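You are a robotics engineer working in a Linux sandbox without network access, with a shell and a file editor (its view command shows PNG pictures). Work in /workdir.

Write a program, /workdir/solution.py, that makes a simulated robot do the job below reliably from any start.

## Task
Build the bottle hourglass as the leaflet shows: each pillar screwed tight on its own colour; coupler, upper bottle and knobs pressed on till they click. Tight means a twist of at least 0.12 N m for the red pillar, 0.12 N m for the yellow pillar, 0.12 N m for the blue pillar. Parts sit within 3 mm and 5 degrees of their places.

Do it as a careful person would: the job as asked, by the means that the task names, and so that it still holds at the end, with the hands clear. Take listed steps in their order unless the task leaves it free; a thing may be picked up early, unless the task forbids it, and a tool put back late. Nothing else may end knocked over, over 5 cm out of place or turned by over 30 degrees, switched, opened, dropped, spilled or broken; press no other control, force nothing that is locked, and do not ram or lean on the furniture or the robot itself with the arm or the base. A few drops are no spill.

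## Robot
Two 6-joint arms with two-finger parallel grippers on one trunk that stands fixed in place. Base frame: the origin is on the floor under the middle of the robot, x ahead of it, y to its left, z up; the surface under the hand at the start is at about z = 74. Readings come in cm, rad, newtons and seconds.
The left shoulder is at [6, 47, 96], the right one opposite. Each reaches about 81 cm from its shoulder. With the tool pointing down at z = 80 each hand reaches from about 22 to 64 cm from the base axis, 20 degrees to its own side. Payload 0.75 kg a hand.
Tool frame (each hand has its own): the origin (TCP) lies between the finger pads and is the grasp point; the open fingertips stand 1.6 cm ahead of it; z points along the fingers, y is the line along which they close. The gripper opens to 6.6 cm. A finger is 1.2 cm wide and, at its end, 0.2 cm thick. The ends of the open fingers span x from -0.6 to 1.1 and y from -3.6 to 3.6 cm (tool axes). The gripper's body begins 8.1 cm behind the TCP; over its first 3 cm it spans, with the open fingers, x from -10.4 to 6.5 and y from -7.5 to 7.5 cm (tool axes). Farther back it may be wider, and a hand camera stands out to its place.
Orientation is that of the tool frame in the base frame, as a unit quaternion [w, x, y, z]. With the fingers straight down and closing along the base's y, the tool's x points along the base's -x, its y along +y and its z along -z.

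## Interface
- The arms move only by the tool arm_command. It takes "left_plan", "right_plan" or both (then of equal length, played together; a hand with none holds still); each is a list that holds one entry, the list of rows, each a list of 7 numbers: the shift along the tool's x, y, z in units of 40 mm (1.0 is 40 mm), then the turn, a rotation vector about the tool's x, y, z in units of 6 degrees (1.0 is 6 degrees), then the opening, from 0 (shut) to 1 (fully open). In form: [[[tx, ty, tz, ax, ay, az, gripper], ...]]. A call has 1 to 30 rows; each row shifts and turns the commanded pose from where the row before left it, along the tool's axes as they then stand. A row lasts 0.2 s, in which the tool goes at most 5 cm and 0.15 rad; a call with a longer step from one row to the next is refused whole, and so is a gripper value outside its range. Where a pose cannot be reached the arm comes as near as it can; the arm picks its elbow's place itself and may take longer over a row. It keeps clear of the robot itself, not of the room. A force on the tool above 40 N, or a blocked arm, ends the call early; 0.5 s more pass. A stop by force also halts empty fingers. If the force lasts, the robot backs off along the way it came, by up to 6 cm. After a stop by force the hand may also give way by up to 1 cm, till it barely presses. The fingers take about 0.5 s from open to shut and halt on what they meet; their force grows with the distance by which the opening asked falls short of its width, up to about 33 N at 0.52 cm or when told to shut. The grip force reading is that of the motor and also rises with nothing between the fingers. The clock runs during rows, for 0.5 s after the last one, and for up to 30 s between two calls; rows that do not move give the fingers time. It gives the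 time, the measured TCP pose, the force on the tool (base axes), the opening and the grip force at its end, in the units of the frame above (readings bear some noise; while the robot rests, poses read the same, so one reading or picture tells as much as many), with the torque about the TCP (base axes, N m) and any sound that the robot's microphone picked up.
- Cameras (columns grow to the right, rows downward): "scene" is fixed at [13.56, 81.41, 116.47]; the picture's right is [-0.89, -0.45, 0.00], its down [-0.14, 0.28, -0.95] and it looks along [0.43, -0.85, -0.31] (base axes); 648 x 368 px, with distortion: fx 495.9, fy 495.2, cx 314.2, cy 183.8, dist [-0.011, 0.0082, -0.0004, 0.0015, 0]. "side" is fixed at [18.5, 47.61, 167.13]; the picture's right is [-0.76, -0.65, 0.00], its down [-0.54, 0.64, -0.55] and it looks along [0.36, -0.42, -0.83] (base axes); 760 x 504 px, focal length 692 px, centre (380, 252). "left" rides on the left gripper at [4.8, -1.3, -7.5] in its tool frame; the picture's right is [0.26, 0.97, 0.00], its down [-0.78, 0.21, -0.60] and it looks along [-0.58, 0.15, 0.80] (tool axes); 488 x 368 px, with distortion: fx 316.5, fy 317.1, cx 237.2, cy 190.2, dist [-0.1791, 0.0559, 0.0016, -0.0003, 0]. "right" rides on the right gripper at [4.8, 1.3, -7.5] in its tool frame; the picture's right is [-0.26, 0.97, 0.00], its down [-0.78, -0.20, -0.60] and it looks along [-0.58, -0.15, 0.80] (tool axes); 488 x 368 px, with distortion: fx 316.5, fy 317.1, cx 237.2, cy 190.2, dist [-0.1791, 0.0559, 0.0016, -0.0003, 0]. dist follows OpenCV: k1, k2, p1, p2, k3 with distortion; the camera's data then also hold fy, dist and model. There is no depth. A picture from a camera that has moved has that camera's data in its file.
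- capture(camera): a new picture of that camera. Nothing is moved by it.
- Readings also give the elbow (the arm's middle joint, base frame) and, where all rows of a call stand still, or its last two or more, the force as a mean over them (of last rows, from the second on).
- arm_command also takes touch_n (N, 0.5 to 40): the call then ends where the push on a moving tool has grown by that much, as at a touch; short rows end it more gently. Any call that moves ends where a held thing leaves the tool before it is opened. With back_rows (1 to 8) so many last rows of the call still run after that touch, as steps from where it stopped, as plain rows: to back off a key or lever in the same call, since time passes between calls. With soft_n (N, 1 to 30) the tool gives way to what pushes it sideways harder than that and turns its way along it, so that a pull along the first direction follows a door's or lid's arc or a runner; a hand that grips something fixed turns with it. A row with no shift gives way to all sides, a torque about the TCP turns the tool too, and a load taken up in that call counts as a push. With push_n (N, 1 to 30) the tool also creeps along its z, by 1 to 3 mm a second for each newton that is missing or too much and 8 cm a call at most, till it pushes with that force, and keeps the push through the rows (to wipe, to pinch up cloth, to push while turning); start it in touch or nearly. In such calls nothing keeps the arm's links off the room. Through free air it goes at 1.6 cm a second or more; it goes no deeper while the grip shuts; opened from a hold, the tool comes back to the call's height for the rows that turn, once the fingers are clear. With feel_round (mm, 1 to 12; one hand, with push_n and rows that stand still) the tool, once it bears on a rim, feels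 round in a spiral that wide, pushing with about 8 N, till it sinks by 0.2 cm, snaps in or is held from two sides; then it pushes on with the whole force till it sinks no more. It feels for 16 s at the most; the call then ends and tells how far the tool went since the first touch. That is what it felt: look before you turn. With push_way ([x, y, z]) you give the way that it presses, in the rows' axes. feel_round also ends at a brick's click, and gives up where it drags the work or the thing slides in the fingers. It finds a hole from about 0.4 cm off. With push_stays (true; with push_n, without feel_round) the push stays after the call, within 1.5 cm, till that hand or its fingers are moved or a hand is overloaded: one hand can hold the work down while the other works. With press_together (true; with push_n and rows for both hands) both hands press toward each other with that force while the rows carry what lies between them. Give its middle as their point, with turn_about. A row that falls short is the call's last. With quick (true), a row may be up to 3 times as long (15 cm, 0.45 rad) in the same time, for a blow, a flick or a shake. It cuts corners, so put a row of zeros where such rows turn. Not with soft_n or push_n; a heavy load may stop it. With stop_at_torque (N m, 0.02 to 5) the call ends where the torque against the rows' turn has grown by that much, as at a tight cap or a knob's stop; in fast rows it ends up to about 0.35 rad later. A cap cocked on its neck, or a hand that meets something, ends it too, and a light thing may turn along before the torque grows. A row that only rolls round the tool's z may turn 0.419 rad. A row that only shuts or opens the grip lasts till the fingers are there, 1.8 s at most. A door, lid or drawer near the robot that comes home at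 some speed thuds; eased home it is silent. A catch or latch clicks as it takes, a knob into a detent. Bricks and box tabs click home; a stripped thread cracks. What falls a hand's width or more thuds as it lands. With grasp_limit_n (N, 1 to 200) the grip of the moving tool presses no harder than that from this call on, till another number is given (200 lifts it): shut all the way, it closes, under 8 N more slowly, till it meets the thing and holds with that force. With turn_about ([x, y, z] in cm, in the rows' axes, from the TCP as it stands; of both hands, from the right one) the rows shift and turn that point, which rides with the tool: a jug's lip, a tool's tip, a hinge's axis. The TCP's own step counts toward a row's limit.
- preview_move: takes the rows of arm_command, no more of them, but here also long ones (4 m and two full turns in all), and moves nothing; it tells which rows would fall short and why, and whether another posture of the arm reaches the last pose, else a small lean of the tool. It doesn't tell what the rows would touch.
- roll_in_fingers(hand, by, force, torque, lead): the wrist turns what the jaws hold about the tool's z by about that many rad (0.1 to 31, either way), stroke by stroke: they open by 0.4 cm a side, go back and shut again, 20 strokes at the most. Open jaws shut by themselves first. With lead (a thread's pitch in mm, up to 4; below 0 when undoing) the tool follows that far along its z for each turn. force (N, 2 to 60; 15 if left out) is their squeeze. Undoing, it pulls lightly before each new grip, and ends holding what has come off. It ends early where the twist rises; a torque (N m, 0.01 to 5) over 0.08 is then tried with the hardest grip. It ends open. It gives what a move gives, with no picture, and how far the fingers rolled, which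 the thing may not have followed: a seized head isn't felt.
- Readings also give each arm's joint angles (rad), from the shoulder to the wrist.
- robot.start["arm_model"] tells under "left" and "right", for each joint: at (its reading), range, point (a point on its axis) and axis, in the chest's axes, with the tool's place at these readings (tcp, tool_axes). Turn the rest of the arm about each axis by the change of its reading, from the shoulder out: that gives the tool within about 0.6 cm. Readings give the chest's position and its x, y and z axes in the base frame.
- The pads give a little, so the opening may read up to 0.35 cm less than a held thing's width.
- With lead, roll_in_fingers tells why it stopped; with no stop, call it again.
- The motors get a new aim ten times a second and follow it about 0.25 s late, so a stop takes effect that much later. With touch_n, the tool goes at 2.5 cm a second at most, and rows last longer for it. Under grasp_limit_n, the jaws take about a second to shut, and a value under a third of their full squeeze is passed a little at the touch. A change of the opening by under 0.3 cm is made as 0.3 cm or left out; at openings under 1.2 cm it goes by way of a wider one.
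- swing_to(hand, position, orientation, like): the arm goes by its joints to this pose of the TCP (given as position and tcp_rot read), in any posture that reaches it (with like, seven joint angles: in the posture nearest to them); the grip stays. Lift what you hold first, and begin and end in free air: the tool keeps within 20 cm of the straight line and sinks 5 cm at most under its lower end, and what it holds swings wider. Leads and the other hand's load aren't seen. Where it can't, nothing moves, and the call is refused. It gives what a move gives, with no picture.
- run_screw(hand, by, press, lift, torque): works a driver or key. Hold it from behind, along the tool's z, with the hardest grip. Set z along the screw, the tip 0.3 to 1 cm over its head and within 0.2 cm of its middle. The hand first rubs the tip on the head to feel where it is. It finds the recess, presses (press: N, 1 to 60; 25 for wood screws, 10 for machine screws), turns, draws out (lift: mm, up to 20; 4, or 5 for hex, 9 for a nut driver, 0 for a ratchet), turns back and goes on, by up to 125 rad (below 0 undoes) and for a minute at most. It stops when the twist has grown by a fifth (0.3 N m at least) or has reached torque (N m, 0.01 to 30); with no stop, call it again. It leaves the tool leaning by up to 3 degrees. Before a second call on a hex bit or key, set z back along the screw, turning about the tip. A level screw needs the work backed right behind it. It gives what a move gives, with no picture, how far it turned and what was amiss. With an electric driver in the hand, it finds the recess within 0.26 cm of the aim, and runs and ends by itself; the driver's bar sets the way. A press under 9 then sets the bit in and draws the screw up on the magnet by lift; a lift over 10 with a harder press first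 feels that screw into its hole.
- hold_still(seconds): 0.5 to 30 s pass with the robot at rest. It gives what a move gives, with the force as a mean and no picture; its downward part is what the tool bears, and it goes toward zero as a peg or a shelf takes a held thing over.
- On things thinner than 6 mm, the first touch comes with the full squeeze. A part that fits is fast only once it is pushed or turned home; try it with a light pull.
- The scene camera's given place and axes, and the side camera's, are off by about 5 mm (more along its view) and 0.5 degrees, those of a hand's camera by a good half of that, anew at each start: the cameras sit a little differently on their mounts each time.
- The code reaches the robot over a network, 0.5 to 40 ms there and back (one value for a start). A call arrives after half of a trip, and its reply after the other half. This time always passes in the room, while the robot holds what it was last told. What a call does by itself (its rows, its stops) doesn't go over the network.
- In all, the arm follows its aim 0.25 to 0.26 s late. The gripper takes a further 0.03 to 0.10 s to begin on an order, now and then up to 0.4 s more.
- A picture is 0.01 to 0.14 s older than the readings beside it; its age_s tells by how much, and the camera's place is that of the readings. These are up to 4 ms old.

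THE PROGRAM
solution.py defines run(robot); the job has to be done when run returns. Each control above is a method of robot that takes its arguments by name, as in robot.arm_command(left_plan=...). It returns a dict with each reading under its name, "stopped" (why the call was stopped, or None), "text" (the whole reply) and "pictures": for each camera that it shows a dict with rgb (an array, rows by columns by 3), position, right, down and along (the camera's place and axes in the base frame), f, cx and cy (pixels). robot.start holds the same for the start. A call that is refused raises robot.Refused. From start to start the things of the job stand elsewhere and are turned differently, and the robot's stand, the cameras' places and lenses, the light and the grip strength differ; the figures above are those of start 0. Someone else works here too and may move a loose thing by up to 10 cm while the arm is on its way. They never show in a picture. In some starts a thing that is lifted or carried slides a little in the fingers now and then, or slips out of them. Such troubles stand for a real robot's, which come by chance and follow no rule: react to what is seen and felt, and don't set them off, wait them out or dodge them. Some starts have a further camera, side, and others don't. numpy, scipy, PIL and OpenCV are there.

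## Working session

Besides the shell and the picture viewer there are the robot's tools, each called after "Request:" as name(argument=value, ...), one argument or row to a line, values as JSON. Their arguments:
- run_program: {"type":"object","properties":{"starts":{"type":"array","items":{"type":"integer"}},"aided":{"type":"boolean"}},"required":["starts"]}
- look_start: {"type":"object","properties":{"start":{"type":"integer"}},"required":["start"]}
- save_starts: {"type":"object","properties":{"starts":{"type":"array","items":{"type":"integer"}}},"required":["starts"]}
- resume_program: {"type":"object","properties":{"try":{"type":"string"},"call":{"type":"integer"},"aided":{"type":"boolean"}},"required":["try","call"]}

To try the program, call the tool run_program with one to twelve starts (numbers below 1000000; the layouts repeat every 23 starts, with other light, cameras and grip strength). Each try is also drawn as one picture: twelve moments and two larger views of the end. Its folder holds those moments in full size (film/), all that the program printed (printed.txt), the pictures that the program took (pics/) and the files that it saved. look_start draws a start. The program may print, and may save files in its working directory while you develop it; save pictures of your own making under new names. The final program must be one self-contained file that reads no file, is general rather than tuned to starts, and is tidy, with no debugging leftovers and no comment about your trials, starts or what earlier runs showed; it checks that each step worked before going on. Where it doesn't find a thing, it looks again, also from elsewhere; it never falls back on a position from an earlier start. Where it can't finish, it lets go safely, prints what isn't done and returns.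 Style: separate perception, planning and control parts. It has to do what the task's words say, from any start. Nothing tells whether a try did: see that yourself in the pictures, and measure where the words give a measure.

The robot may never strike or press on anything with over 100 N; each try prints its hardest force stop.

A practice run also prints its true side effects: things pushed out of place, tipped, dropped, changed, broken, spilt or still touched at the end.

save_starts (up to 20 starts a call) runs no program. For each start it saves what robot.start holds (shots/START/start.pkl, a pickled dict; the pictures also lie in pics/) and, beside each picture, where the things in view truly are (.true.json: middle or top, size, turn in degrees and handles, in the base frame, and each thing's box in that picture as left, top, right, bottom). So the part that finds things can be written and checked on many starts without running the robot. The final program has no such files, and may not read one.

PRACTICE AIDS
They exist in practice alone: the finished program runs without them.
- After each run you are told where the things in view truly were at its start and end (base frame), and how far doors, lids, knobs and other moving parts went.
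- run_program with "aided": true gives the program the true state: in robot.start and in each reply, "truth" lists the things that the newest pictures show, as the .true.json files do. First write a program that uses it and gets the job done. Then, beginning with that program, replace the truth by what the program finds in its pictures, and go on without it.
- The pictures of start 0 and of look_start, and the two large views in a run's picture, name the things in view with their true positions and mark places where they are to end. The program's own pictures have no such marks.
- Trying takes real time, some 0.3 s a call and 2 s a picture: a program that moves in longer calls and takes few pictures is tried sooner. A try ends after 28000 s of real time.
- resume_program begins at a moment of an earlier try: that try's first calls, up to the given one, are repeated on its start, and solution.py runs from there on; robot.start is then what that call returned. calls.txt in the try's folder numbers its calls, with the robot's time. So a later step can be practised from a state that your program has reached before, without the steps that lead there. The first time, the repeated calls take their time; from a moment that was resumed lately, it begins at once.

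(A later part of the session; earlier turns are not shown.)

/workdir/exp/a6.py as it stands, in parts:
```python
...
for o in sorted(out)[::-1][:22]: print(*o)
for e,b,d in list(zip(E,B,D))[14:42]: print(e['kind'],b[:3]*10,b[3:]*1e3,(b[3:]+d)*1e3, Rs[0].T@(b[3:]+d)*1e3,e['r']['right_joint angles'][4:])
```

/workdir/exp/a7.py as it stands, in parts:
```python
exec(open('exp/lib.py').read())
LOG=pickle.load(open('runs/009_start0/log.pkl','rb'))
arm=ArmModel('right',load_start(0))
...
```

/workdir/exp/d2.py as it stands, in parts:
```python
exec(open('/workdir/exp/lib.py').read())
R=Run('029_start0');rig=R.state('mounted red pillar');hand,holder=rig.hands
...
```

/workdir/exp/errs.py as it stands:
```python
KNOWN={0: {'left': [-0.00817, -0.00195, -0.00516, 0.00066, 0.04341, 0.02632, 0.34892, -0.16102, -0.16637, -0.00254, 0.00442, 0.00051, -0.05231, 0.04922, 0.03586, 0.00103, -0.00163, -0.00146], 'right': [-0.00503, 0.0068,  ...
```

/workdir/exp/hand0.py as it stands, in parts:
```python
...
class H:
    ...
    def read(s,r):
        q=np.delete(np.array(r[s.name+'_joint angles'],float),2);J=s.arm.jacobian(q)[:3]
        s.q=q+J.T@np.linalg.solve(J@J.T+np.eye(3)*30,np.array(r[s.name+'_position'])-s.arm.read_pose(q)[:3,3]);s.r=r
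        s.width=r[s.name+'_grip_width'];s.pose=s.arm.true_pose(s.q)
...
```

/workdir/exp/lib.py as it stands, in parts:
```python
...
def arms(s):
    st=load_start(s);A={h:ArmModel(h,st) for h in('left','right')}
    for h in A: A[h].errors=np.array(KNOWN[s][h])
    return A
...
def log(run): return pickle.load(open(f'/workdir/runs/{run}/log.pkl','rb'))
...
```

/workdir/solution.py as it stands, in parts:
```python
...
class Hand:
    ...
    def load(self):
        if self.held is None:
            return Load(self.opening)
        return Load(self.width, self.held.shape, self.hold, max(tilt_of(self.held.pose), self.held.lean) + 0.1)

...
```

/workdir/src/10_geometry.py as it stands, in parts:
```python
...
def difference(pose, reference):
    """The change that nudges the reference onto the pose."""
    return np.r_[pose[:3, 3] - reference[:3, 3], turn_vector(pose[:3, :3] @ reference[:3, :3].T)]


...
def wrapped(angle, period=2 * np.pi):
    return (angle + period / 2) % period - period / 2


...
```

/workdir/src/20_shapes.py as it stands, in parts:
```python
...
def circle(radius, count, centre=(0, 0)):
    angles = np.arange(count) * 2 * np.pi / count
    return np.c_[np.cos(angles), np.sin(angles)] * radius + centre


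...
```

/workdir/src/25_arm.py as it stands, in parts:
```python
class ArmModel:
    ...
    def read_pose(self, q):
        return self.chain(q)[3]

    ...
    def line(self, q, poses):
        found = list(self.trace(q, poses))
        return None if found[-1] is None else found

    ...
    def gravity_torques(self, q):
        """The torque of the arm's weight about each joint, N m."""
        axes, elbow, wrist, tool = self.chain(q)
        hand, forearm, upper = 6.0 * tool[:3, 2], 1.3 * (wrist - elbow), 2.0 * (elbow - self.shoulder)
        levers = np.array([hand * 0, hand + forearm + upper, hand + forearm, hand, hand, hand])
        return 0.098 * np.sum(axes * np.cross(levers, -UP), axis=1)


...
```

```bash
cd /workdir; for r in 009 010 011; do echo == $r; awk '/^def run/{f=1} f' runs/${r}_start0/solution.py | head -32 | cut -c1-220; done; python - <<'E'
import pickle
L=pickle.load(open('/workdir/runs/011_start0/log.pkl','rb'));print(len(L),L[5].keys())
E
```

```text
== 009
def run(robot):
    L=H(robot,'left',KNOWN[START]['left']);R=H(robot,'right',KNOWN[START]['right'])
    try: job(robot,L,R)
    finally: save()
START=0
def job(robot,L,R):
    R.grip(0)
    T=R.lean([33,0,95],35,15);R.swing(T);R.line(shifted(T,[0,0,-2]))
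    print(robot.preview_move(right_plan=[[[0.1,0,0,0.1,0,0,0]]])['text'][:600])
    def step(d,kind,swing=False):
        P=nudged(R.arm.read_pose(R.qc),np.array(d,float));qc=R.arm.nearest_posture(R.arm.stand(R.arm.errors)@P,R.qc-R.arm.errors[:6])+R.arm.errors[:6]
        if swing:
            x=Rotation.from_matrix(P[:3,:3]).as_quat();R.read(robot.swing_to(hand='right',position=P[:3,3].tolist(),orientation=np.roll(x,1).tolist(),like=np.insert(qc,2,0).tolist()));R.qc=qc;R.log(kind)
        else: R.send(R.rows([qc]),kind)
    for k in range(20): step([0,0,-0.04,0,0,0],'jz')
    for k in range(20): step([0.04,0,0,0,0,0],'jx')
    for k in range(30): step([0,0,0,0.001,0,0],'jrx')
    for k in range(20): step([0,0,0,0,0,0.001],'jrz')
    for k in range(20): step([0,0,0,0.001,0,0],'jswing',True)
    for k in range(14): step([0,0,-0.04,0,0,0],'jswingz',True)
== 010
def run(robot):
    L=H(robot,'left',KNOWN[START]['left']);R=H(robot,'right',KNOWN[START]['right'])
    try: job(robot,L,R)
    finally: save()
START=0
def job(robot,L,R):
    f=np.array([31.7,0.3,76.2]);hole=f+5.6*level(36*DEG)
    az=heading(hole-R.arm.shoulder);R.swing(R.lookpose(hole-level(az-0.3)*15+[0,0,7],hole+[0,0,1]));R.grip(6.6)
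    T=L.lean([65,16,85],25);L.swing(shifted(T,-T[:3,2]*9+[0,0,3]));L.grip(4);L.line(shifted(T,-T[:3,2]*3));L.line(T);print(L.fine(T[:3,3]));L.snap()
    L.grip(0,4);print(L.width,L.r['left_gripper_force']);tip=transform(inverse(L.pose),[65,16,74.7]);G=L.pose
    L.line(shifted(G,[0,0,5]),step=1);print(L.snap().get('yellow pillar'),transform(L.pose,tip))
    L.line(shifted(G,[-12,0,8]))
    Rn=about_z(heading(hole-L.arm.shoulder)-heading(G[:3,2]))@G[:3,:3];T=make_pose(hole-Rn@tip,Rn)
    L.line(shifted(T,[0,0,6]));L.line(shifted(T,[0,0,1]));print(L.fine(hole+[0,0,0.6],tip));print(R.snap().get('yellow pillar'));L.snap()
    for k in range(7):
        L.shift([0,0,-0.25]);print(transform(L.pose,tip)-hole,L.r['left_wrist_force'])
    print(R.snap().get('yellow pillar'))
== 011
def run(robot):
    L=H(robot,'left',KNOWN[START]['left']);R=H(robot,'right',KNOWN[START]['right'])
    try: job(robot,L,R)
    finally: save()
START=0
def job(robot,L,R):
    rng=np.random.default_rng(0)
    for h in (R,):
      for T in (h.lean([30,-20,98],20,15),h.lean([30,-20,98],80,-10)):
        q=h.best(T);way=np.ones(6)
        for k in range(70):
            if k%10==0: way=-way if k%20 else rng.choice([-1,1],6)
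            q=q+way*rng.uniform(0.014,0.03,6)*[1,.7,.7,1,1,1]
            P=h.arm.read_pose(q);x=Rotation.from_matrix(P[:3,:3]).as_quat()
            h.read(robot.swing_to(hand=h.name,position=P[:3,3].tolist(),orientation=np.roll(x,1).tolist(),like=np.insert(q,2,0).tolist()));h.qc=q;h.way=way;h.log('j',k=k)
140 dict_keys(['kind', 'h', 'q', 'qc', 'way', 'pose', 'r', 'k'])
```

```bash
cd /workdir; cat > exp/d3.py <<'E'
exec(open('/workdir/exp/lib.py').read())
A=arms(0)['right'];L=log('009_start0')
import collections
W,H=1500,900;im=np.full((H,W,3),255,np.uint8);L=[e for e in L if e['kind'][0]=='j']
q0=L[0]['q']
for j in range(6):
    y0=75+150*j;c=np.array([e['qc'][j] for e in L]);r=np.array([np.delete(e['r']['right_joint angles'],2)[j] for e in L]);m=(c.max()+c.min())/2;s=130/max(np.ptp(c),0.03)
    r=r-np.median(r-c)
    for k in range(len(L)):
        cv2.circle(im,(20+k*11,int(y0-(c[k]-m)*s)),1,(200,0,0),-1);cv2.circle(im,(20+k*11,int(y0-(r[k]-m)*s)),2,(0,0,255),-1)
        if k and L[k]['kind']!=L[k-1]['kind']: cv2.line(im,(15+k*11,0),(15+k*11,H),(0,150,0),1);cv2.putText(im,L[k]['kind'],(20+k*11,12),0,0.45,(0,0,0))
    cv2.putText(im,'J%d %.0f mrad'%(j+1,130000/s),(1390,y0),0,0.45,(0,0,0))
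cv2.imwrite('v/a.png',im);print(L[0]['q'])
E
python exp/d3.py
```

```text
[ 0.95  0.33  1.88  1.5   0.34 -1.77]
```

View /workdir/v/a.png

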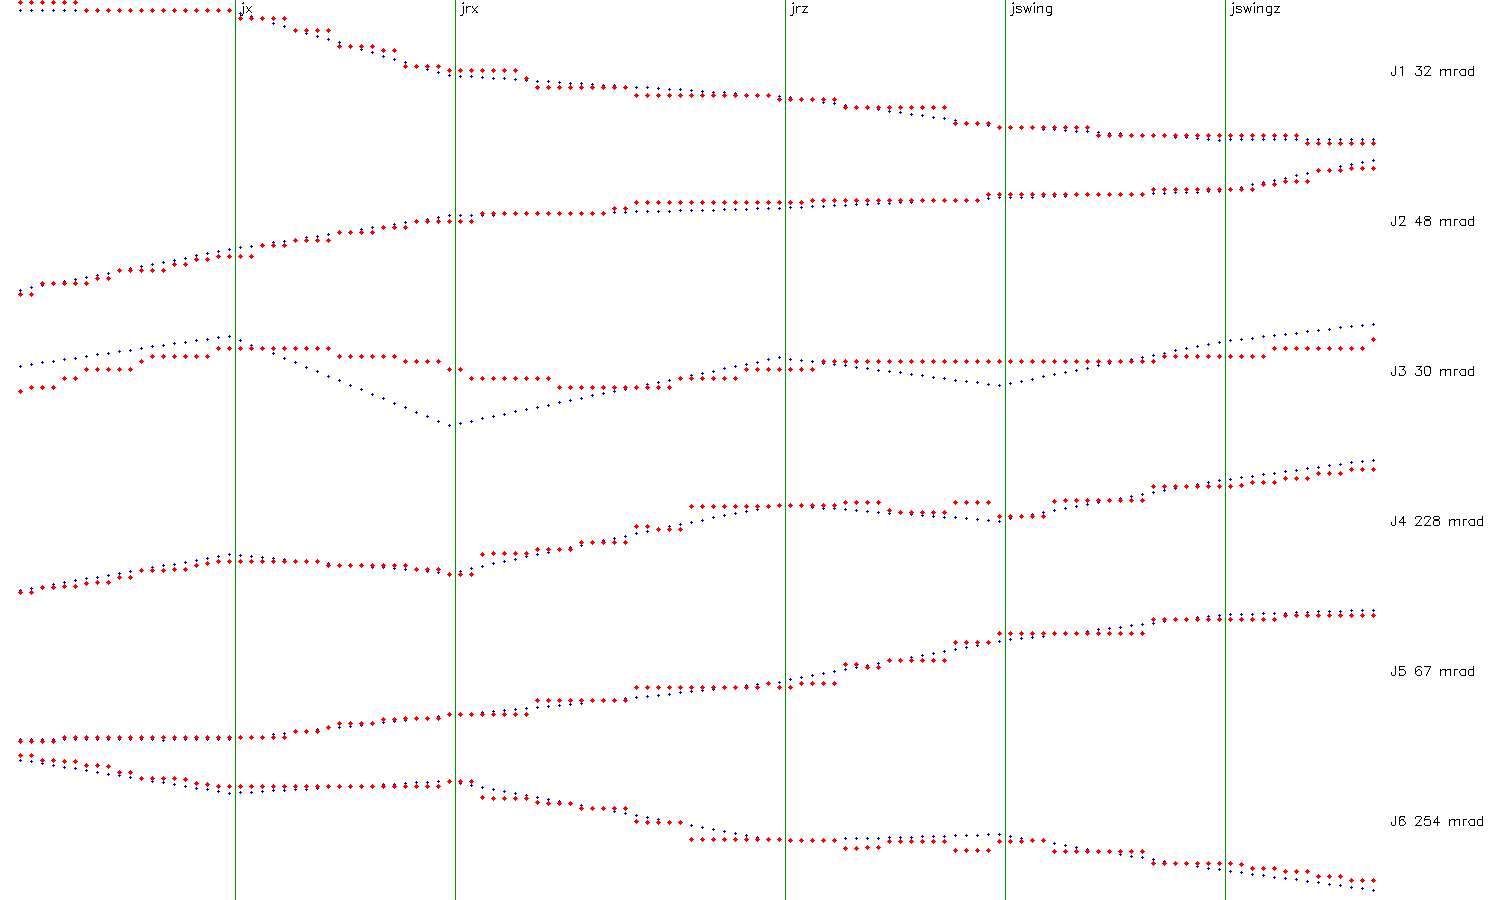

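```bash
cd /workdir; cat > exp/d4.py <<'E'
exec(open('/workdir/exp/lib.py').read())
import warnings;warnings.simplefilter('ignore')
A=arms(0)['right'];L=log('011_start0');L=[e for e in L if e['kind']=='j' and e['k']%10!=0]
Q=np.array([e['q'] for e in L]);C=np.array([e['qc'] for e in L]);Wy=np.array([e['way'] for e in L]);T=np.array([A.gravity_torques(q) for q in Q]);res=np.zeros_like(Q)
for j in range(6):
    X=np.c_[np.ones(len(Q)),T[:,j],Wy[:,j],Wy[:,j]*abs(T[:,j])];y=Q[:,j]-C[:,j];res[:,j]=y-X@np.linalg.lstsq(X,y,rcond=None)[0]
Pc=np.array([A.read_pose(c) for c in C]);Pa=np.array([A.read_pose(c+r) for c,r in zip(C,res)])
D=np.array([difference(a,c) for a,c in zip(Pa,Pc)]);print(len(D),D.std(0)*1000,'tool',np.einsum('kji,kj->ki',Pc[:,:3,:3],D[:,3:]).std(0)*1000,'joint',res.std(0)*1000)
print('kurt',((D-D.mean(0))**4).mean(0)/D.var(0)**2)
Rc,Ra=Rotation.from_matrix(Pc[:,:3,:3]),Rotation.from_matrix(Pa[:,:3,:3])
fr=np.arange(20,600,0.1);out=[]
def scan(name,c,a):
    r=wrapped(a-c)
    for i in range(c.shape[1]):
        w=r[:,i]-r[:,i].mean();w=np.clip(w,-2*w.std(),2*w.std())
        p=np.abs(np.exp(2j*np.pi*np.outer(fr,c[:,i])).astype(np.complex64)@w)**2/np.sum(w*w);k=p.argmax();out.append((p[k],name,i,1/fr[k]))
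scan('mat',Pc[:,:3,:3].reshape(-1,9),Pa[:,:3,:3].reshape(-1,9))
G=Rotation.create_group('O')
for g,M in enumerate(G):
    c,a=Rc*M,Ra*M;qc,qa=c.as_quat(),a.as_quat();qa*=np.sign(np.sum(qc*qa,1))[:,None]
    scan('quat%d'%g,qc,qa);scan('rv%d'%g,c.as_rotvec(),a.as_rotvec())
    for s in ('xyz','XYZ','ZYZ'): scan(s+str(g),c.as_euler(s),a.as_euler(s))
out.sort(reverse=True)
for o in out[:14]: print('%.1f %s %d %.5f'%o)
out=[];fr=np.arange(2,60,0.01);scan('pos',Pc[:,:3,3]/1,Pa[:,:3,3]/1);print(out)
E
time python exp/d4.py
```

```text
126 [38.57 33.1  33.03  2.27  2.44  2.64] tool [2.4  2.17 2.87] joint [2.15 1.55 1.77 5.76 3.02 5.63]
kurt [3.31 2.52 3.05 2.61 2.68 2.96]
15.8 XYZ15 2 0.00199
15.8 XYZ23 2 0.00199
15.8 XYZ1 2 0.00199
15.8 XYZ2 2 0.00199
15.8 XYZ0 2 0.00199
15.8 XYZ3 2 0.00199
14.6 XYZ22 2 0.00199
14.6 XYZ14 2 0.00199
11.5 quat6 2 0.00276
11.5 quat8 1 0.00276
11.5 quat5 3 0.00276
11.5 quat11 0 0.00276
10.9 rv18 0 0.01848
10.4 quat10 2 0.00265
[(np.float64(7.824297457212775), 'pos', 0, np.float64(0.05285412262156549)), (np.float64(9.472855206659055), 'pos', 1, np.float64(0.03505082369435752)), (np.float64(6.876408835691057), 'pos', 2, np.float64(0.019592476489028614))]
real	0m11.275s
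user	0m21.334s
sys	0m0.754s
```

```bash
cd /workdir; ls; wc -l src/*; ls runs | tail -20
```

```text
exp
go.sh
go2.sh
mk.sh
pics
runs
shots
solution.py
src
start0
tools
v
    18 src/00_head.py
    97 src/10_geometry.py
   213 src/20_shapes.py
   141 src/25_arm.py
    12 src/28_colours.py
   307 src/30_vision.py
    93 src/35_calibration.py
   160 src/40_survey.py
   190 src/50_planning.py
   156 src/55_parts.py
   254 src/60_hand.py
    64 src/65_rig.py
   157 src/70_looking.py
   226 src/75_steps.py
  2088 total
025_start21
025_start26
025_start28
025_start37
025_start39
025_start40
026_start0
027_start8
028_start0
028_start16
029_start0
030_start0
031_start0
032_start0
033_start0
034_start0
035_start0
036_start0
037_start0
038_start0
```

```bash
cd /workdir; cat src/00_head.py src/10_geometry.py src/20_shapes.py src/25_arm.py
```

```text
"""Builds the bottle hourglass of the leaflet with two soft-jointed arms and their hand cameras.

Lengths are in cm and angles in rad. A pose is a 4 x 4 matrix in the base frame. The file has
five parts: geometry, models of the parts and the arms, perception, planning and control; the
steps of the leaflet come last.
"""
import copy
import functools
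import itertools
from dataclasses import dataclass, field

import cv2
import numpy as np
from scipy.linalg import block_diag
from scipy.ndimage import minimum_filter, uniform_filter1d
from scipy.spatial import ConvexHull, KDTree
from scipy.spatial.transform import Rotation


# ======================================================================================
# Geometry
# ======================================================================================

UP = np.array([0.0, 0.0, 1.0])
DEG = np.pi / 180


def unit(v):
    v = np.asarray(v, float)
    return v / (np.linalg.norm(v, axis=-1, keepdims=True) + 1e-12)


def turn(rotation_vector):
    return cv2.Rodrigues(np.asarray(rotation_vector, float))[0]


def turn_vector(matrix):
    return Rotation.from_matrix(matrix).as_rotvec()


def about_y(angle):
    c, s = np.cos(angle), np.sin(angle)
    return np.array([[c, 0, s], [0, 1, 0], [-s, 0, c]])


def about_z(angle):
    c, s = np.cos(angle), np.sin(angle)
    return np.array([[c, -s, 0], [s, c, 0], [0, 0, 1]])


def make_pose(position=(0, 0, 0), rotation=np.eye(3)):
    pose = np.eye(4)
    pose[:3, :3], pose[:3, 3] = rotation, position
    return pose


def small_pose(change):
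    """The pose of a shift and a rotation vector, six numbers."""
    return make_pose(change[:3], turn(change[3:6]))


def inverse(pose):
    return make_pose(-pose[:3, :3].T @ pose[:3, 3], pose[:3, :3].T)


def transform(pose, points):
    return np.asarray(points, float) @ pose[:3, :3].T + pose[:3, 3]


def shifted(pose, shift):
    return make_pose(pose[:3, 3] + shift, pose[:3, :3])


def nudged(pose, change):
    """Shifts a pose and turns it about its own origin, both along the outer axes."""
    return make_pose(pose[:3, 3] + change[:3], turn(change[3:6]) @ pose[:3, :3])


def difference(pose, reference):
    """The change that nudges the reference onto the pose."""
    return np.r_[pose[:3, 3] - reference[:3, 3], turn_vector(pose[:3, :3] @ reference[:3, :3].T)]


def turned_about(pose, point, rotation):
    return make_pose(point + rotation @ (pose[:3, 3] - point), rotation @ pose[:3, :3])


def aligning(source, target):
    """The least rotation that takes one unit vector to another."""
    axis = np.cross(source, target)
    if np.linalg.norm(axis) < 1e-6 and source @ target < 0:
        return turn(np.pi * unit(np.cross(source, [0.6, 0.8, 0.1])))
    return turn(unit(axis) * np.arctan2(np.linalg.norm(axis), source @ target))


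def heading(vector):
    return np.arctan2(vector[1], vector[0])


def level(angle):
    return np.array([np.cos(angle), np.sin(angle), 0.0])


def wrapped(angle, period=2 * np.pi):
    return (angle + period / 2) % period - period / 2


def tilt_of(pose):
    return np.arccos(np.clip(pose[2, 2], -1, 1))


def leaning(azimuth, pitch):
    """The turn of a hand that points along an azimuth, pitched down, with its camera below."""
    return about_z(azimuth) @ about_y(np.pi / 2 + pitch)



# ======================================================================================
# Models
# ======================================================================================

LEFT, RIGHT = 1, -1
TABLE = 74.0
TRAY_FLOOR = 74.6
PILLAR_CIRCLE = 5.6
PILLAR_COLOURS = ("red", "yellow", "blue")


def along_polyline(corners, spacing):
    """Points about evenly spread along a chain of corners."""
    corners = np.asarray(corners, float)
    return np.vstack([np.linspace(a, b, int(np.linalg.norm(b - a) / spacing) + 1, endpoint=False)
                      for a, b in zip(corners, corners[1:])] + [corners[-1:]])


def circle(radius, count, centre=(0, 0)):
    angles = np.arange(count) * 2 * np.pi / count
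    return np.c_[np.cos(angles), np.sin(angles)] * radius + centre


def rectangle(x0, x1, y0, y1):
    return np.array([(x0, y0), (x1, y0), (x1, y1), (x0, y1)], float)


def at_height(points, height):
    return np.c_[points, np.full(len(points), height)]


class Outline:
    """The signed distance to polygons in a plane, read from a table."""

    CELL = 0.03

    def __init__(self, *polygons):
        self.low, self.high = polygons[0].min(0) - 1.5, polygons[0].max(0) + 1.5
        mask = np.zeros(((self.high - self.low) / self.CELL + 2).astype(int)[::-1], np.uint8)
        cv2.fillPoly(mask, [np.round((p - self.low) / self.CELL).astype(np.int32) for p in polygons], 1)
        self.table = self.CELL * (cv2.distanceTransform(1 - mask, cv2.DIST_L2, 0)
                                  - cv2.distanceTransform(mask, cv2.DIST_L2, 0))

    def distance(self, u, v):
        near_u, near_v = np.clip(u, self.low[0], self.high[0]), np.clip(v, self.low[1], self.high[1])
        rows, columns = (near_v - self.low[1]) / self.CELL + 0.5, (near_u - self.low[0]) / self.CELL + 0.5
        return self.table[rows.astype(int), columns.astype(int)] + np.hypot(u - near_u, v - near_v)


class Convex:
    """The convex hull of some corners."""

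    def __init__(self, corners, spacing=None):
        self.points = corners = np.asarray(corners, float)
        self.looks, self.clear, self.middle = [self], False, corners.mean(0)
        hull = ConvexHull(corners)
        self.planes = np.unique(hull.equations.round(4), axis=0)
        if spacing:
            shares = np.array([(a, b, 24 - a - b) for a in range(25) for b in range(25 - a)]) / 24
            dense = np.vstack([shares @ corners[face] for face in hull.simplices])
            kept = np.unique(np.round(dense / spacing), axis=0, return_index=True)[1]
            self.points = np.vstack([corners, dense[kept]])

    def distance(self, points):
        return (points @ self.planes[:, :3].T + self.planes[:, 3]).max(-1)


def box(xs, ys, zs, spacing=None):
    return Convex(list(itertools.product(xs, ys, zs)), spacing)


class Lathe:
    """A turned shape. Its profile lists radius, height and the material from there to the next."""

    symmetry = 48

    def __init__(self, *profile, showing=()):
        self.profile = np.array([corner[:2] for corner in profile], float)
        self.materials = [corner[2] for corner in profile]
        self.radius, self.height = self.profile.max(0)
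        self.middle = UP * self.height / 2
        self.looks, self.clear = [self, *showing], "glass" in self.materials
        self.outline = Outline(np.vstack([self.profile, self.profile[:1], self.profile[:1] * [-1, 1],
                                          self.profile[::-1] * [-1, 1], self.profile[:1] * [-1, 1]]))
        self.points = np.vstack([at_height(circle(r, int(r * 7) + 4), z)
                                 for r, z in along_polyline(self.profile, 1.0)])

    def distance(self, points):
        return self.outline.distance(np.hypot(points[..., 0], points[..., 1]), points[..., 2])


class Plate:
    """A flat shape with round holes, each as radius and centre, and round spots of other materials."""

    def __init__(self, corners, height, material, symmetry=1, holes=(), spots=(), showing=()):
        self.corners, self.height, self.material, self.symmetry = corners, height, material, symmetry
        self.holes, self.spots, self.looks, self.clear = list(holes), list(spots), [self, *showing], False
        self.radius, self.middle = np.linalg.norm(corners, axis=1).max(), UP * height / 2
        self.outline = Outline(corners, *[circle(r, 24, centre) for r, centre in holes])
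        rim = along_polyline(np.vstack([corners, corners[:1]]), 1.0)
        self.points = np.vstack([at_height(rim, 0), at_height(rim, height)])

    def distance(self, points):
        across = self.outline.distance(points[..., 0], points[..., 1])
        return np.maximum(across, np.abs(points[..., 2] - self.height / 2) - self.height / 2)


def tube(outer, inner, height, material, base=0.0):
    return Lathe((inner, base, material), (outer, base, material), (outer, height, material), (inner, height, material))


def flipped(profile):
    """The profile of a turned shape that stands on its head."""
    height = max(z for _, z, _ in profile)
    return [(r, height - z, below[2]) for (r, z, _), below in zip(profile, profile[-1:] + profile[:-1])][::-1]


def pillar_shape(colour):
    return Lathe((0, 0, "brass"), (0.28, 0, "brass"), (0.38, 0.87, "wood"), (0.89, 0.87, "wood"),
                 (0.89, 1.68, "wood"), (0.61, 2.25, "wood"), (0.69, 4.25, colour), (0.7, 6.87, "wood"),
                 (0.72, 10, "wood"), (0.64, 15.05, "wood"), (1.13, 16.03, colour), (1.13, 18.5, "wood"),
                 (0.8, 19.07, "wood"), (0.8, 19.89, "wood"), (0.38, 19.89, "brass"), (0.38, 22.62, "brass"),
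                 (0, 22.7, "brass"))


def yoke_shape():
    half = np.array([(0.94, 1.63), (1.25, 1.43), (2.4, 1.1), (6.2, 1.1), (6.8, 0.55)])
    arm = at_height(np.vstack([half * [1, -1], half[:0:-1]]), 0)
    corners = np.vstack([arm @ about_z(k * 120 * DEG).T for k in range(3)])[:, :2]
    return Plate(corners, 1.0, "wood", 3, [(0.75, (0, 0))] + [(0.43, centre) for centre in PILLAR_SPOTS])


PILLAR_SPOTS = circle(PILLAR_CIRCLE, 3)
FOOT = Plate(circle(7.8, 90), 2.2, "wood", 1, [(0.7, (0, 0))] + [(0.38, centre) for centre in PILLAR_SPOTS],
             [(1.455, centre, colour) for centre, colour in zip(PILLAR_SPOTS, PILLAR_COLOURS)])
PILLARS = {colour: pillar_shape(colour) for colour in PILLAR_COLOURS}
YOKE = yoke_shape()
CUP_PROFILE = [(0, 0, "beech"), (0.55, 0, "beech"), (0.67, 0.12, "beech"), (0.67, 0.85, "cork"), (2.68, 0.85, "cork"),
               (2.68, 2.29, "cork"), (2.26, 2.29, "cork"), (2.26, 1.29, "cork"), (0, 1.29, "cork")]
BOTTLE_PROFILE = [(0, 0, "glass"), (1.95, 0, "glass"), (2.19, 0.25, "glass"), (2.19, 5.16, "glass"), (1.8, 6.1, "glass"),
                  (1.27, 6.8, "glass"), (0.92, 7.25, "glass"), (0.92, 9, "glass"), (0, 9, "glass")]
LOWER_CUP, UPPER_CUP = Lathe(*CUP_PROFILE), Lathe(*flipped(CUP_PROFILE))
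SAND_BOTTLE = Lathe(*BOTTLE_PROFILE, showing=[tube(1.93, 0, 4.18, "sand", 0.6)])
EMPTY_BOTTLE = Lathe(*flipped(BOTTLE_PROFILE), showing=[tube(2.25, 2.19, 5.0, "tape", 4.3)])
COUPLER = Lathe((0, 1.4, "brass"), (0.97, 1.4, "black"), (0.97, 0, "black"), (1.27, 0, "black"), (1.39, 0.12, "black"),
                (1.39, 2.19, "brass"), (1.39, 2.61, "black"), (1.39, 2.88, "black"), (1.27, 3.0, "black"),
                (0.97, 3.0, "black"), (0.97, 1.6, "brass"), (0, 1.6, "brass"))
COLLAR = tube(0.96, 0.48, 0.8, "brass")
KNOB = Lathe((0, 1.2, "hole"), (0.42, 1.2, "hole"), (0.42, 0, "beech"), (0.63, 0, "beech"), (0.77, 0.08, "beech"),
             (1.01, 0.5, "beech"), (1.09, 1.0, "beech"), (1.01, 1.5, "beech"), (0.77, 1.93, "beech"),
             (0.42, 2.21, "beech"), (0, 2.31, "beech"))


@dataclass(eq=False)
class Body:
    """A shape with its pose, as far as it is known."""

    name: str
    shape: object
    pose: np.ndarray = None

    @property
    def middle(self):
        return transform(self.pose, self.shape.middle)


def tray_fittings(pegs, sockets):
    """The floor, back wall, rims, pegs and sockets of a tray, as bodies placed in its frame."""
    walls = [box((14.5, 15), (-13, 13), (0, 4.2)), box((-15, -14.6), (-13, 13), (0, 1.1)),
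             box((-15, 15), (-13, -12.6), (0, 1.1)), box((-15, 15), (12.6, 13), (0, 1.1))]
    stands = [(tube(0.32, 0, 0.6, "grey"), spot) for spot in pegs] + sockets
    return ([Body("tray floor", box((-15, 15), (-13, 13), (0, 0.6), 1.2), np.eye(4))]
            + [Body("tray wall", shape, np.eye(4)) for shape in walls]
            + [Body("stand", shape, make_pose([*spot, 0.6])) for shape, spot in stands])


TRAY = Plate(rectangle(-15, 15, -13, 13), 1.1, "grey", showing=[Plate(rectangle(14.5, 15, -13, 13), 4.2, "grey")])
TRAY_FITTINGS = {
    LEFT: tray_fittings(itertools.product((-12, -6.7), (1, 5.2, 9.4)),
                        [(tube(1.55, 1.05, 2.5, "grey"), (9.3, y)) for y in (-8, 0, 8)]),
    RIGHT: tray_fittings([], [(tube(1.8, 1.0, 1.5, "grey"), (8, -7)), (tube(1.8, 0.75, 0.9, "grey"), (-10, 7.5))])}
ROOM = [Body("robot platform", box((-40, 18), (-70, 70), (0, 84)), np.eye(4)),
        Body("leaflet", box((73.5, 100), (-70, 70), (0, 103)), np.eye(4))]


class Gripper:
    """The hull of a hand in its tool frame: convex pieces, and points on them with their padding."""

    FINGER = ((1.47, -0.12, 0.85, 0.0, 0.2), (-3.6, -1.9, 1.85, 0.44, 2.25),
              (-5.1, -2.58, 2.7, 0.57, 2.5), (-6.0, -1.85, 1.9, 0.65, 2.3), (-7.5, -1.85, 1.85, 0.0, 2.3))

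    def __init__(self, side):
        self.side = side
        levels = [np.array([(x, y, z) for x in (x0, x1) for y in (y0, y1)]) for z, x0, x1, y0, y1 in self.FINGER]
        stretches = (np.vstack(levels[:2]), 0.5), (np.vstack(levels[1:4]), 0.8), (np.vstack(levels[3:]), 1.3)
        self.fingers = [(Convex(corners * [1, way, 1], spacing), way)
                        for corners, spacing in stretches for way in (1, -1)]
        self.housing = [box((-1.65, 1.65), (-7.6, 7.6), (-9.9, -7.5), 1.6),
                        box((1.6, 6.35), (-1.3 * side - 1, -1.3 * side + 1), (-10.5, -7.2), 1.3),
                        box((-10.5, -4), (-2.3, 2.3), (-14.2, -9.2), 1.6),
                        box((-3.8, 2.9), (-3, 3), (-22, -8.7), 3)]

    def pieces(self, opening):
        """The convex pieces, each with its place in the tool frame."""
        return ([(shape, np.array([0, way * opening / 2, 0])) for shape, way in self.fingers]
                + [(shape, np.zeros(3)) for shape in self.housing])

    def cloud(self, opening):
        pieces = self.pieces(opening)
        padding = [np.full(len(shape.points), 0.2 * (shape in self.housing)) for shape, _ in pieces]
        return np.vstack([shape.points + place for shape, place in pieces]), np.concatenate(padding)

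class ArmModel:
    """Kinematics of one arm, as its motors read it and as it truly stands.

    The true hand differs from the reading by an offset in each joint and a slight lean of the
    shoulder; the camera sits a little off its given place. These errors are calibrated.
    """

    ERROR_SPREAD = np.r_[np.array([1.2, 0.7, 0.7, 3, 3, 3]) * DEG,
                         [0.15] * 3, [0.3 * DEG] * 3, [0.3] * 3, [0.3 * DEG] * 3]
    ELBOW_STRAIGHT = 0.28
    LINK = box((-4, 4), (-4, 4), (-3, 32))

    def __init__(self, name, start):
        model = start["arm_model"][name]
        real = [0, 1, 3, 4, 5, 6]
        points, at = np.array(model["point"]), np.array(model["at"])
        self.name = name
        self.side = 1 if name == "left" else -1
        self.shoulder = points[1] + start["chest position"]
        self.limits = np.array(model["range"])[real].T
        self.upper = np.linalg.norm(points[3] - points[1])
        self.fore = np.linalg.norm(points[5] - points[3])
        self.hand = np.linalg.norm(model["tcp"] - points[5])
        outward = level(-self.side * at[0])
        self.crank = np.arctan2((points[3] - points[1]) @ outward, points[3][2] - points[1][2]) - at[1]
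        self.mount = inverse(self.read_pose(at[real])) @ camera_pose(start["pictures"][name])
        self.errors = np.zeros(18)
        self.gripper = Gripper(self.side)

    def chain(self, q):
        """The joints' axes, the elbow, the wrist and the tool's pose."""
        waist = about_z(-self.side * q[0])
        elbow = self.shoulder + waist @ about_y(q[1] + self.crank)[:, 2] * self.upper
        forearm = waist @ about_y(q[1] + q[2])
        wrist = elbow + forearm[:, 2] * self.fore
        rolled = forearm @ about_z(-self.side * q[3])
        tool = rolled @ about_y(q[4]) @ about_z(-self.side * q[5])
        axes = np.array([-self.side * UP, waist[:, 1], waist[:, 1], -self.side * forearm[:, 2],
                         rolled[:, 1], -self.side * tool[:, 2]])
        return axes, elbow, wrist, make_pose(wrist + tool[:, 2] * self.hand, tool)

    def read_pose(self, q):
        return self.chain(q)[3]

    def jacobian(self, q):
        axes, elbow, wrist, tool = self.chain(q)
        pivots = np.array([self.shoulder, self.shoulder, elbow, wrist, wrist, wrist])
        return np.c_[np.cross(axes, tool[:3, 3] - pivots), axes].T

    def stand(self, errors):
        return make_pose(self.shoulder) @ small_pose(errors[6:12]) @ make_pose(-self.shoulder)

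    def true_pose(self, q, errors=None):
        errors = self.errors if errors is None else errors
        return self.stand(errors) @ self.read_pose(q + errors[:6])

    def true_mount(self, errors=None):
        return self.mount @ small_pose((self.errors if errors is None else errors)[12:])

    def true_camera(self, q, given, errors=None):
        """Where the camera truly is, from the place that comes with its picture."""
        errors = self.errors if errors is None else errors
        return self.true_pose(q, errors) @ inverse(self.read_pose(q)) @ given @ small_pose(errors[12:])

    def readings_for(self, pose):
        """The two sets of joint readings, elbow up, at which the motors read this pose."""
        reach = pose[:3, 3] - pose[:3, 2] * self.hand - self.shoulder
        span, a, b = np.linalg.norm(reach), self.upper, self.fore
        if not 15 < span < a + b - 0.01:
            return []
        azimuth, slope = heading(reach), np.arctan2(np.hypot(*reach[:2]), reach[2])
        upper = slope - np.arccos((a * a + span * span - b * b) / (2 * a * span)) - self.crank
        fore = slope + np.arccos((b * b + span * span - a * a) / (2 * b * span))
        wrist = (about_z(azimuth) @ about_y(fore)).T @ pose[:3, :3]
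        return [np.array([-self.side * azimuth, upper, fore - upper,
                          -self.side * np.arctan2(sign * wrist[1, 2], sign * wrist[0, 2]),
                          sign * np.arccos(np.clip(wrist[2, 2], -1, 1)),
                          -self.side * np.arctan2(sign * wrist[2, 1], -sign * wrist[2, 0])]) for sign in (1, -1)]

    def nearest_reading(self, pose, like):
        return min(self.readings_for(pose), key=lambda q: np.abs(q - like).sum(), default=like)

    def postures(self, pose):
        """The joint readings, well within their ranges, at which the true hand has this pose."""
        found = [q - self.errors[:6] for q in self.readings_for(inverse(self.stand(self.errors)) @ pose)]
        return [q for q in found if q[2] - self.crank > self.ELBOW_STRAIGHT
                and np.all(q > self.limits[0] + 0.06) and np.all(q < self.limits[1] - 0.06)]

    def nearest_posture(self, pose, like):
        return min(self.postures(pose), key=lambda q: np.abs(q - like).sum(), default=None)

    def trace(self, q, poses, spacing=1.5):
        """The postures along straight lines from q through poses; None marks where they break off."""
        start = self.true_pose(q)
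        for pose in poses:
            change = difference(pose, start)
            count = int(max(np.linalg.norm(change[:3]), 20 * np.linalg.norm(change[3:])) / spacing) + 1
            for part in np.arange(1, count + 1) / count:
                last, q = q, self.nearest_posture(nudged(start, change * part), q)
                if q is None or np.abs(q - last).max() > 0.3 * spacing:
                    yield None
                    return
                yield q
            start = pose

    def line(self, q, poses):
        found = list(self.trace(q, poses))
        return None if found[-1] is None else found

    def strain(self, q):
        """How ill a posture suits fine work: a straight wrist or elbow, or a twisted forearm."""
        return (4 * max(0.0, 0.35 - abs(q[4])) + 2 * max(0.0, 0.55 - q[2] + self.crank)
                + 0.1 * abs(q[3]) + 0.5 * max(0.0, abs(q[3]) - 1.9) + 0.5 * max(0.0, abs(q[4]) - 1.3))

    def links(self, q):
        """The poses of the upper arm, the forearm and the tool, each with z along it."""
        _, elbow, wrist, tool = self.chain(q + self.errors[:6])
        waist = about_z(-self.side * (q[0] + self.errors[0]))
        stand = self.stand(self.errors)
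        return (stand @ make_pose(self.shoulder, waist @ about_y(q[1] + self.crank)),
                stand @ make_pose(elbow, waist @ about_y(q[1] + q[2])), stand @ tool)

    def bodies(self, q, opening):
        upper, forearm, tool = self.links(q)
        return ([Body("finger" if shape not in self.gripper.housing else "hand", shape, tool @ make_pose(place))
                 for shape, place in self.gripper.pieces(opening)]
                + [Body("arm", self.LINK, upper), Body("arm", self.LINK, forearm)])

    def gravity_torques(self, q):
        """The torque of the arm's weight about each joint, N m."""
        axes, elbow, wrist, tool = self.chain(q)
        hand, forearm, upper = 6.0 * tool[:3, 2], 1.3 * (wrist - elbow), 2.0 * (elbow - self.shoulder)
        levers = np.array([hand * 0, hand + forearm + upper, hand + forearm, hand, hand, hand])
        return 0.098 * np.sum(axes * np.cross(levers, -UP), axis=1)


def camera_pose(picture):
    u, _, vt = np.linalg.svd(np.c_[picture["right"], picture["down"], picture["along"]])
    return make_pose(picture["position"], u @ vt)
```

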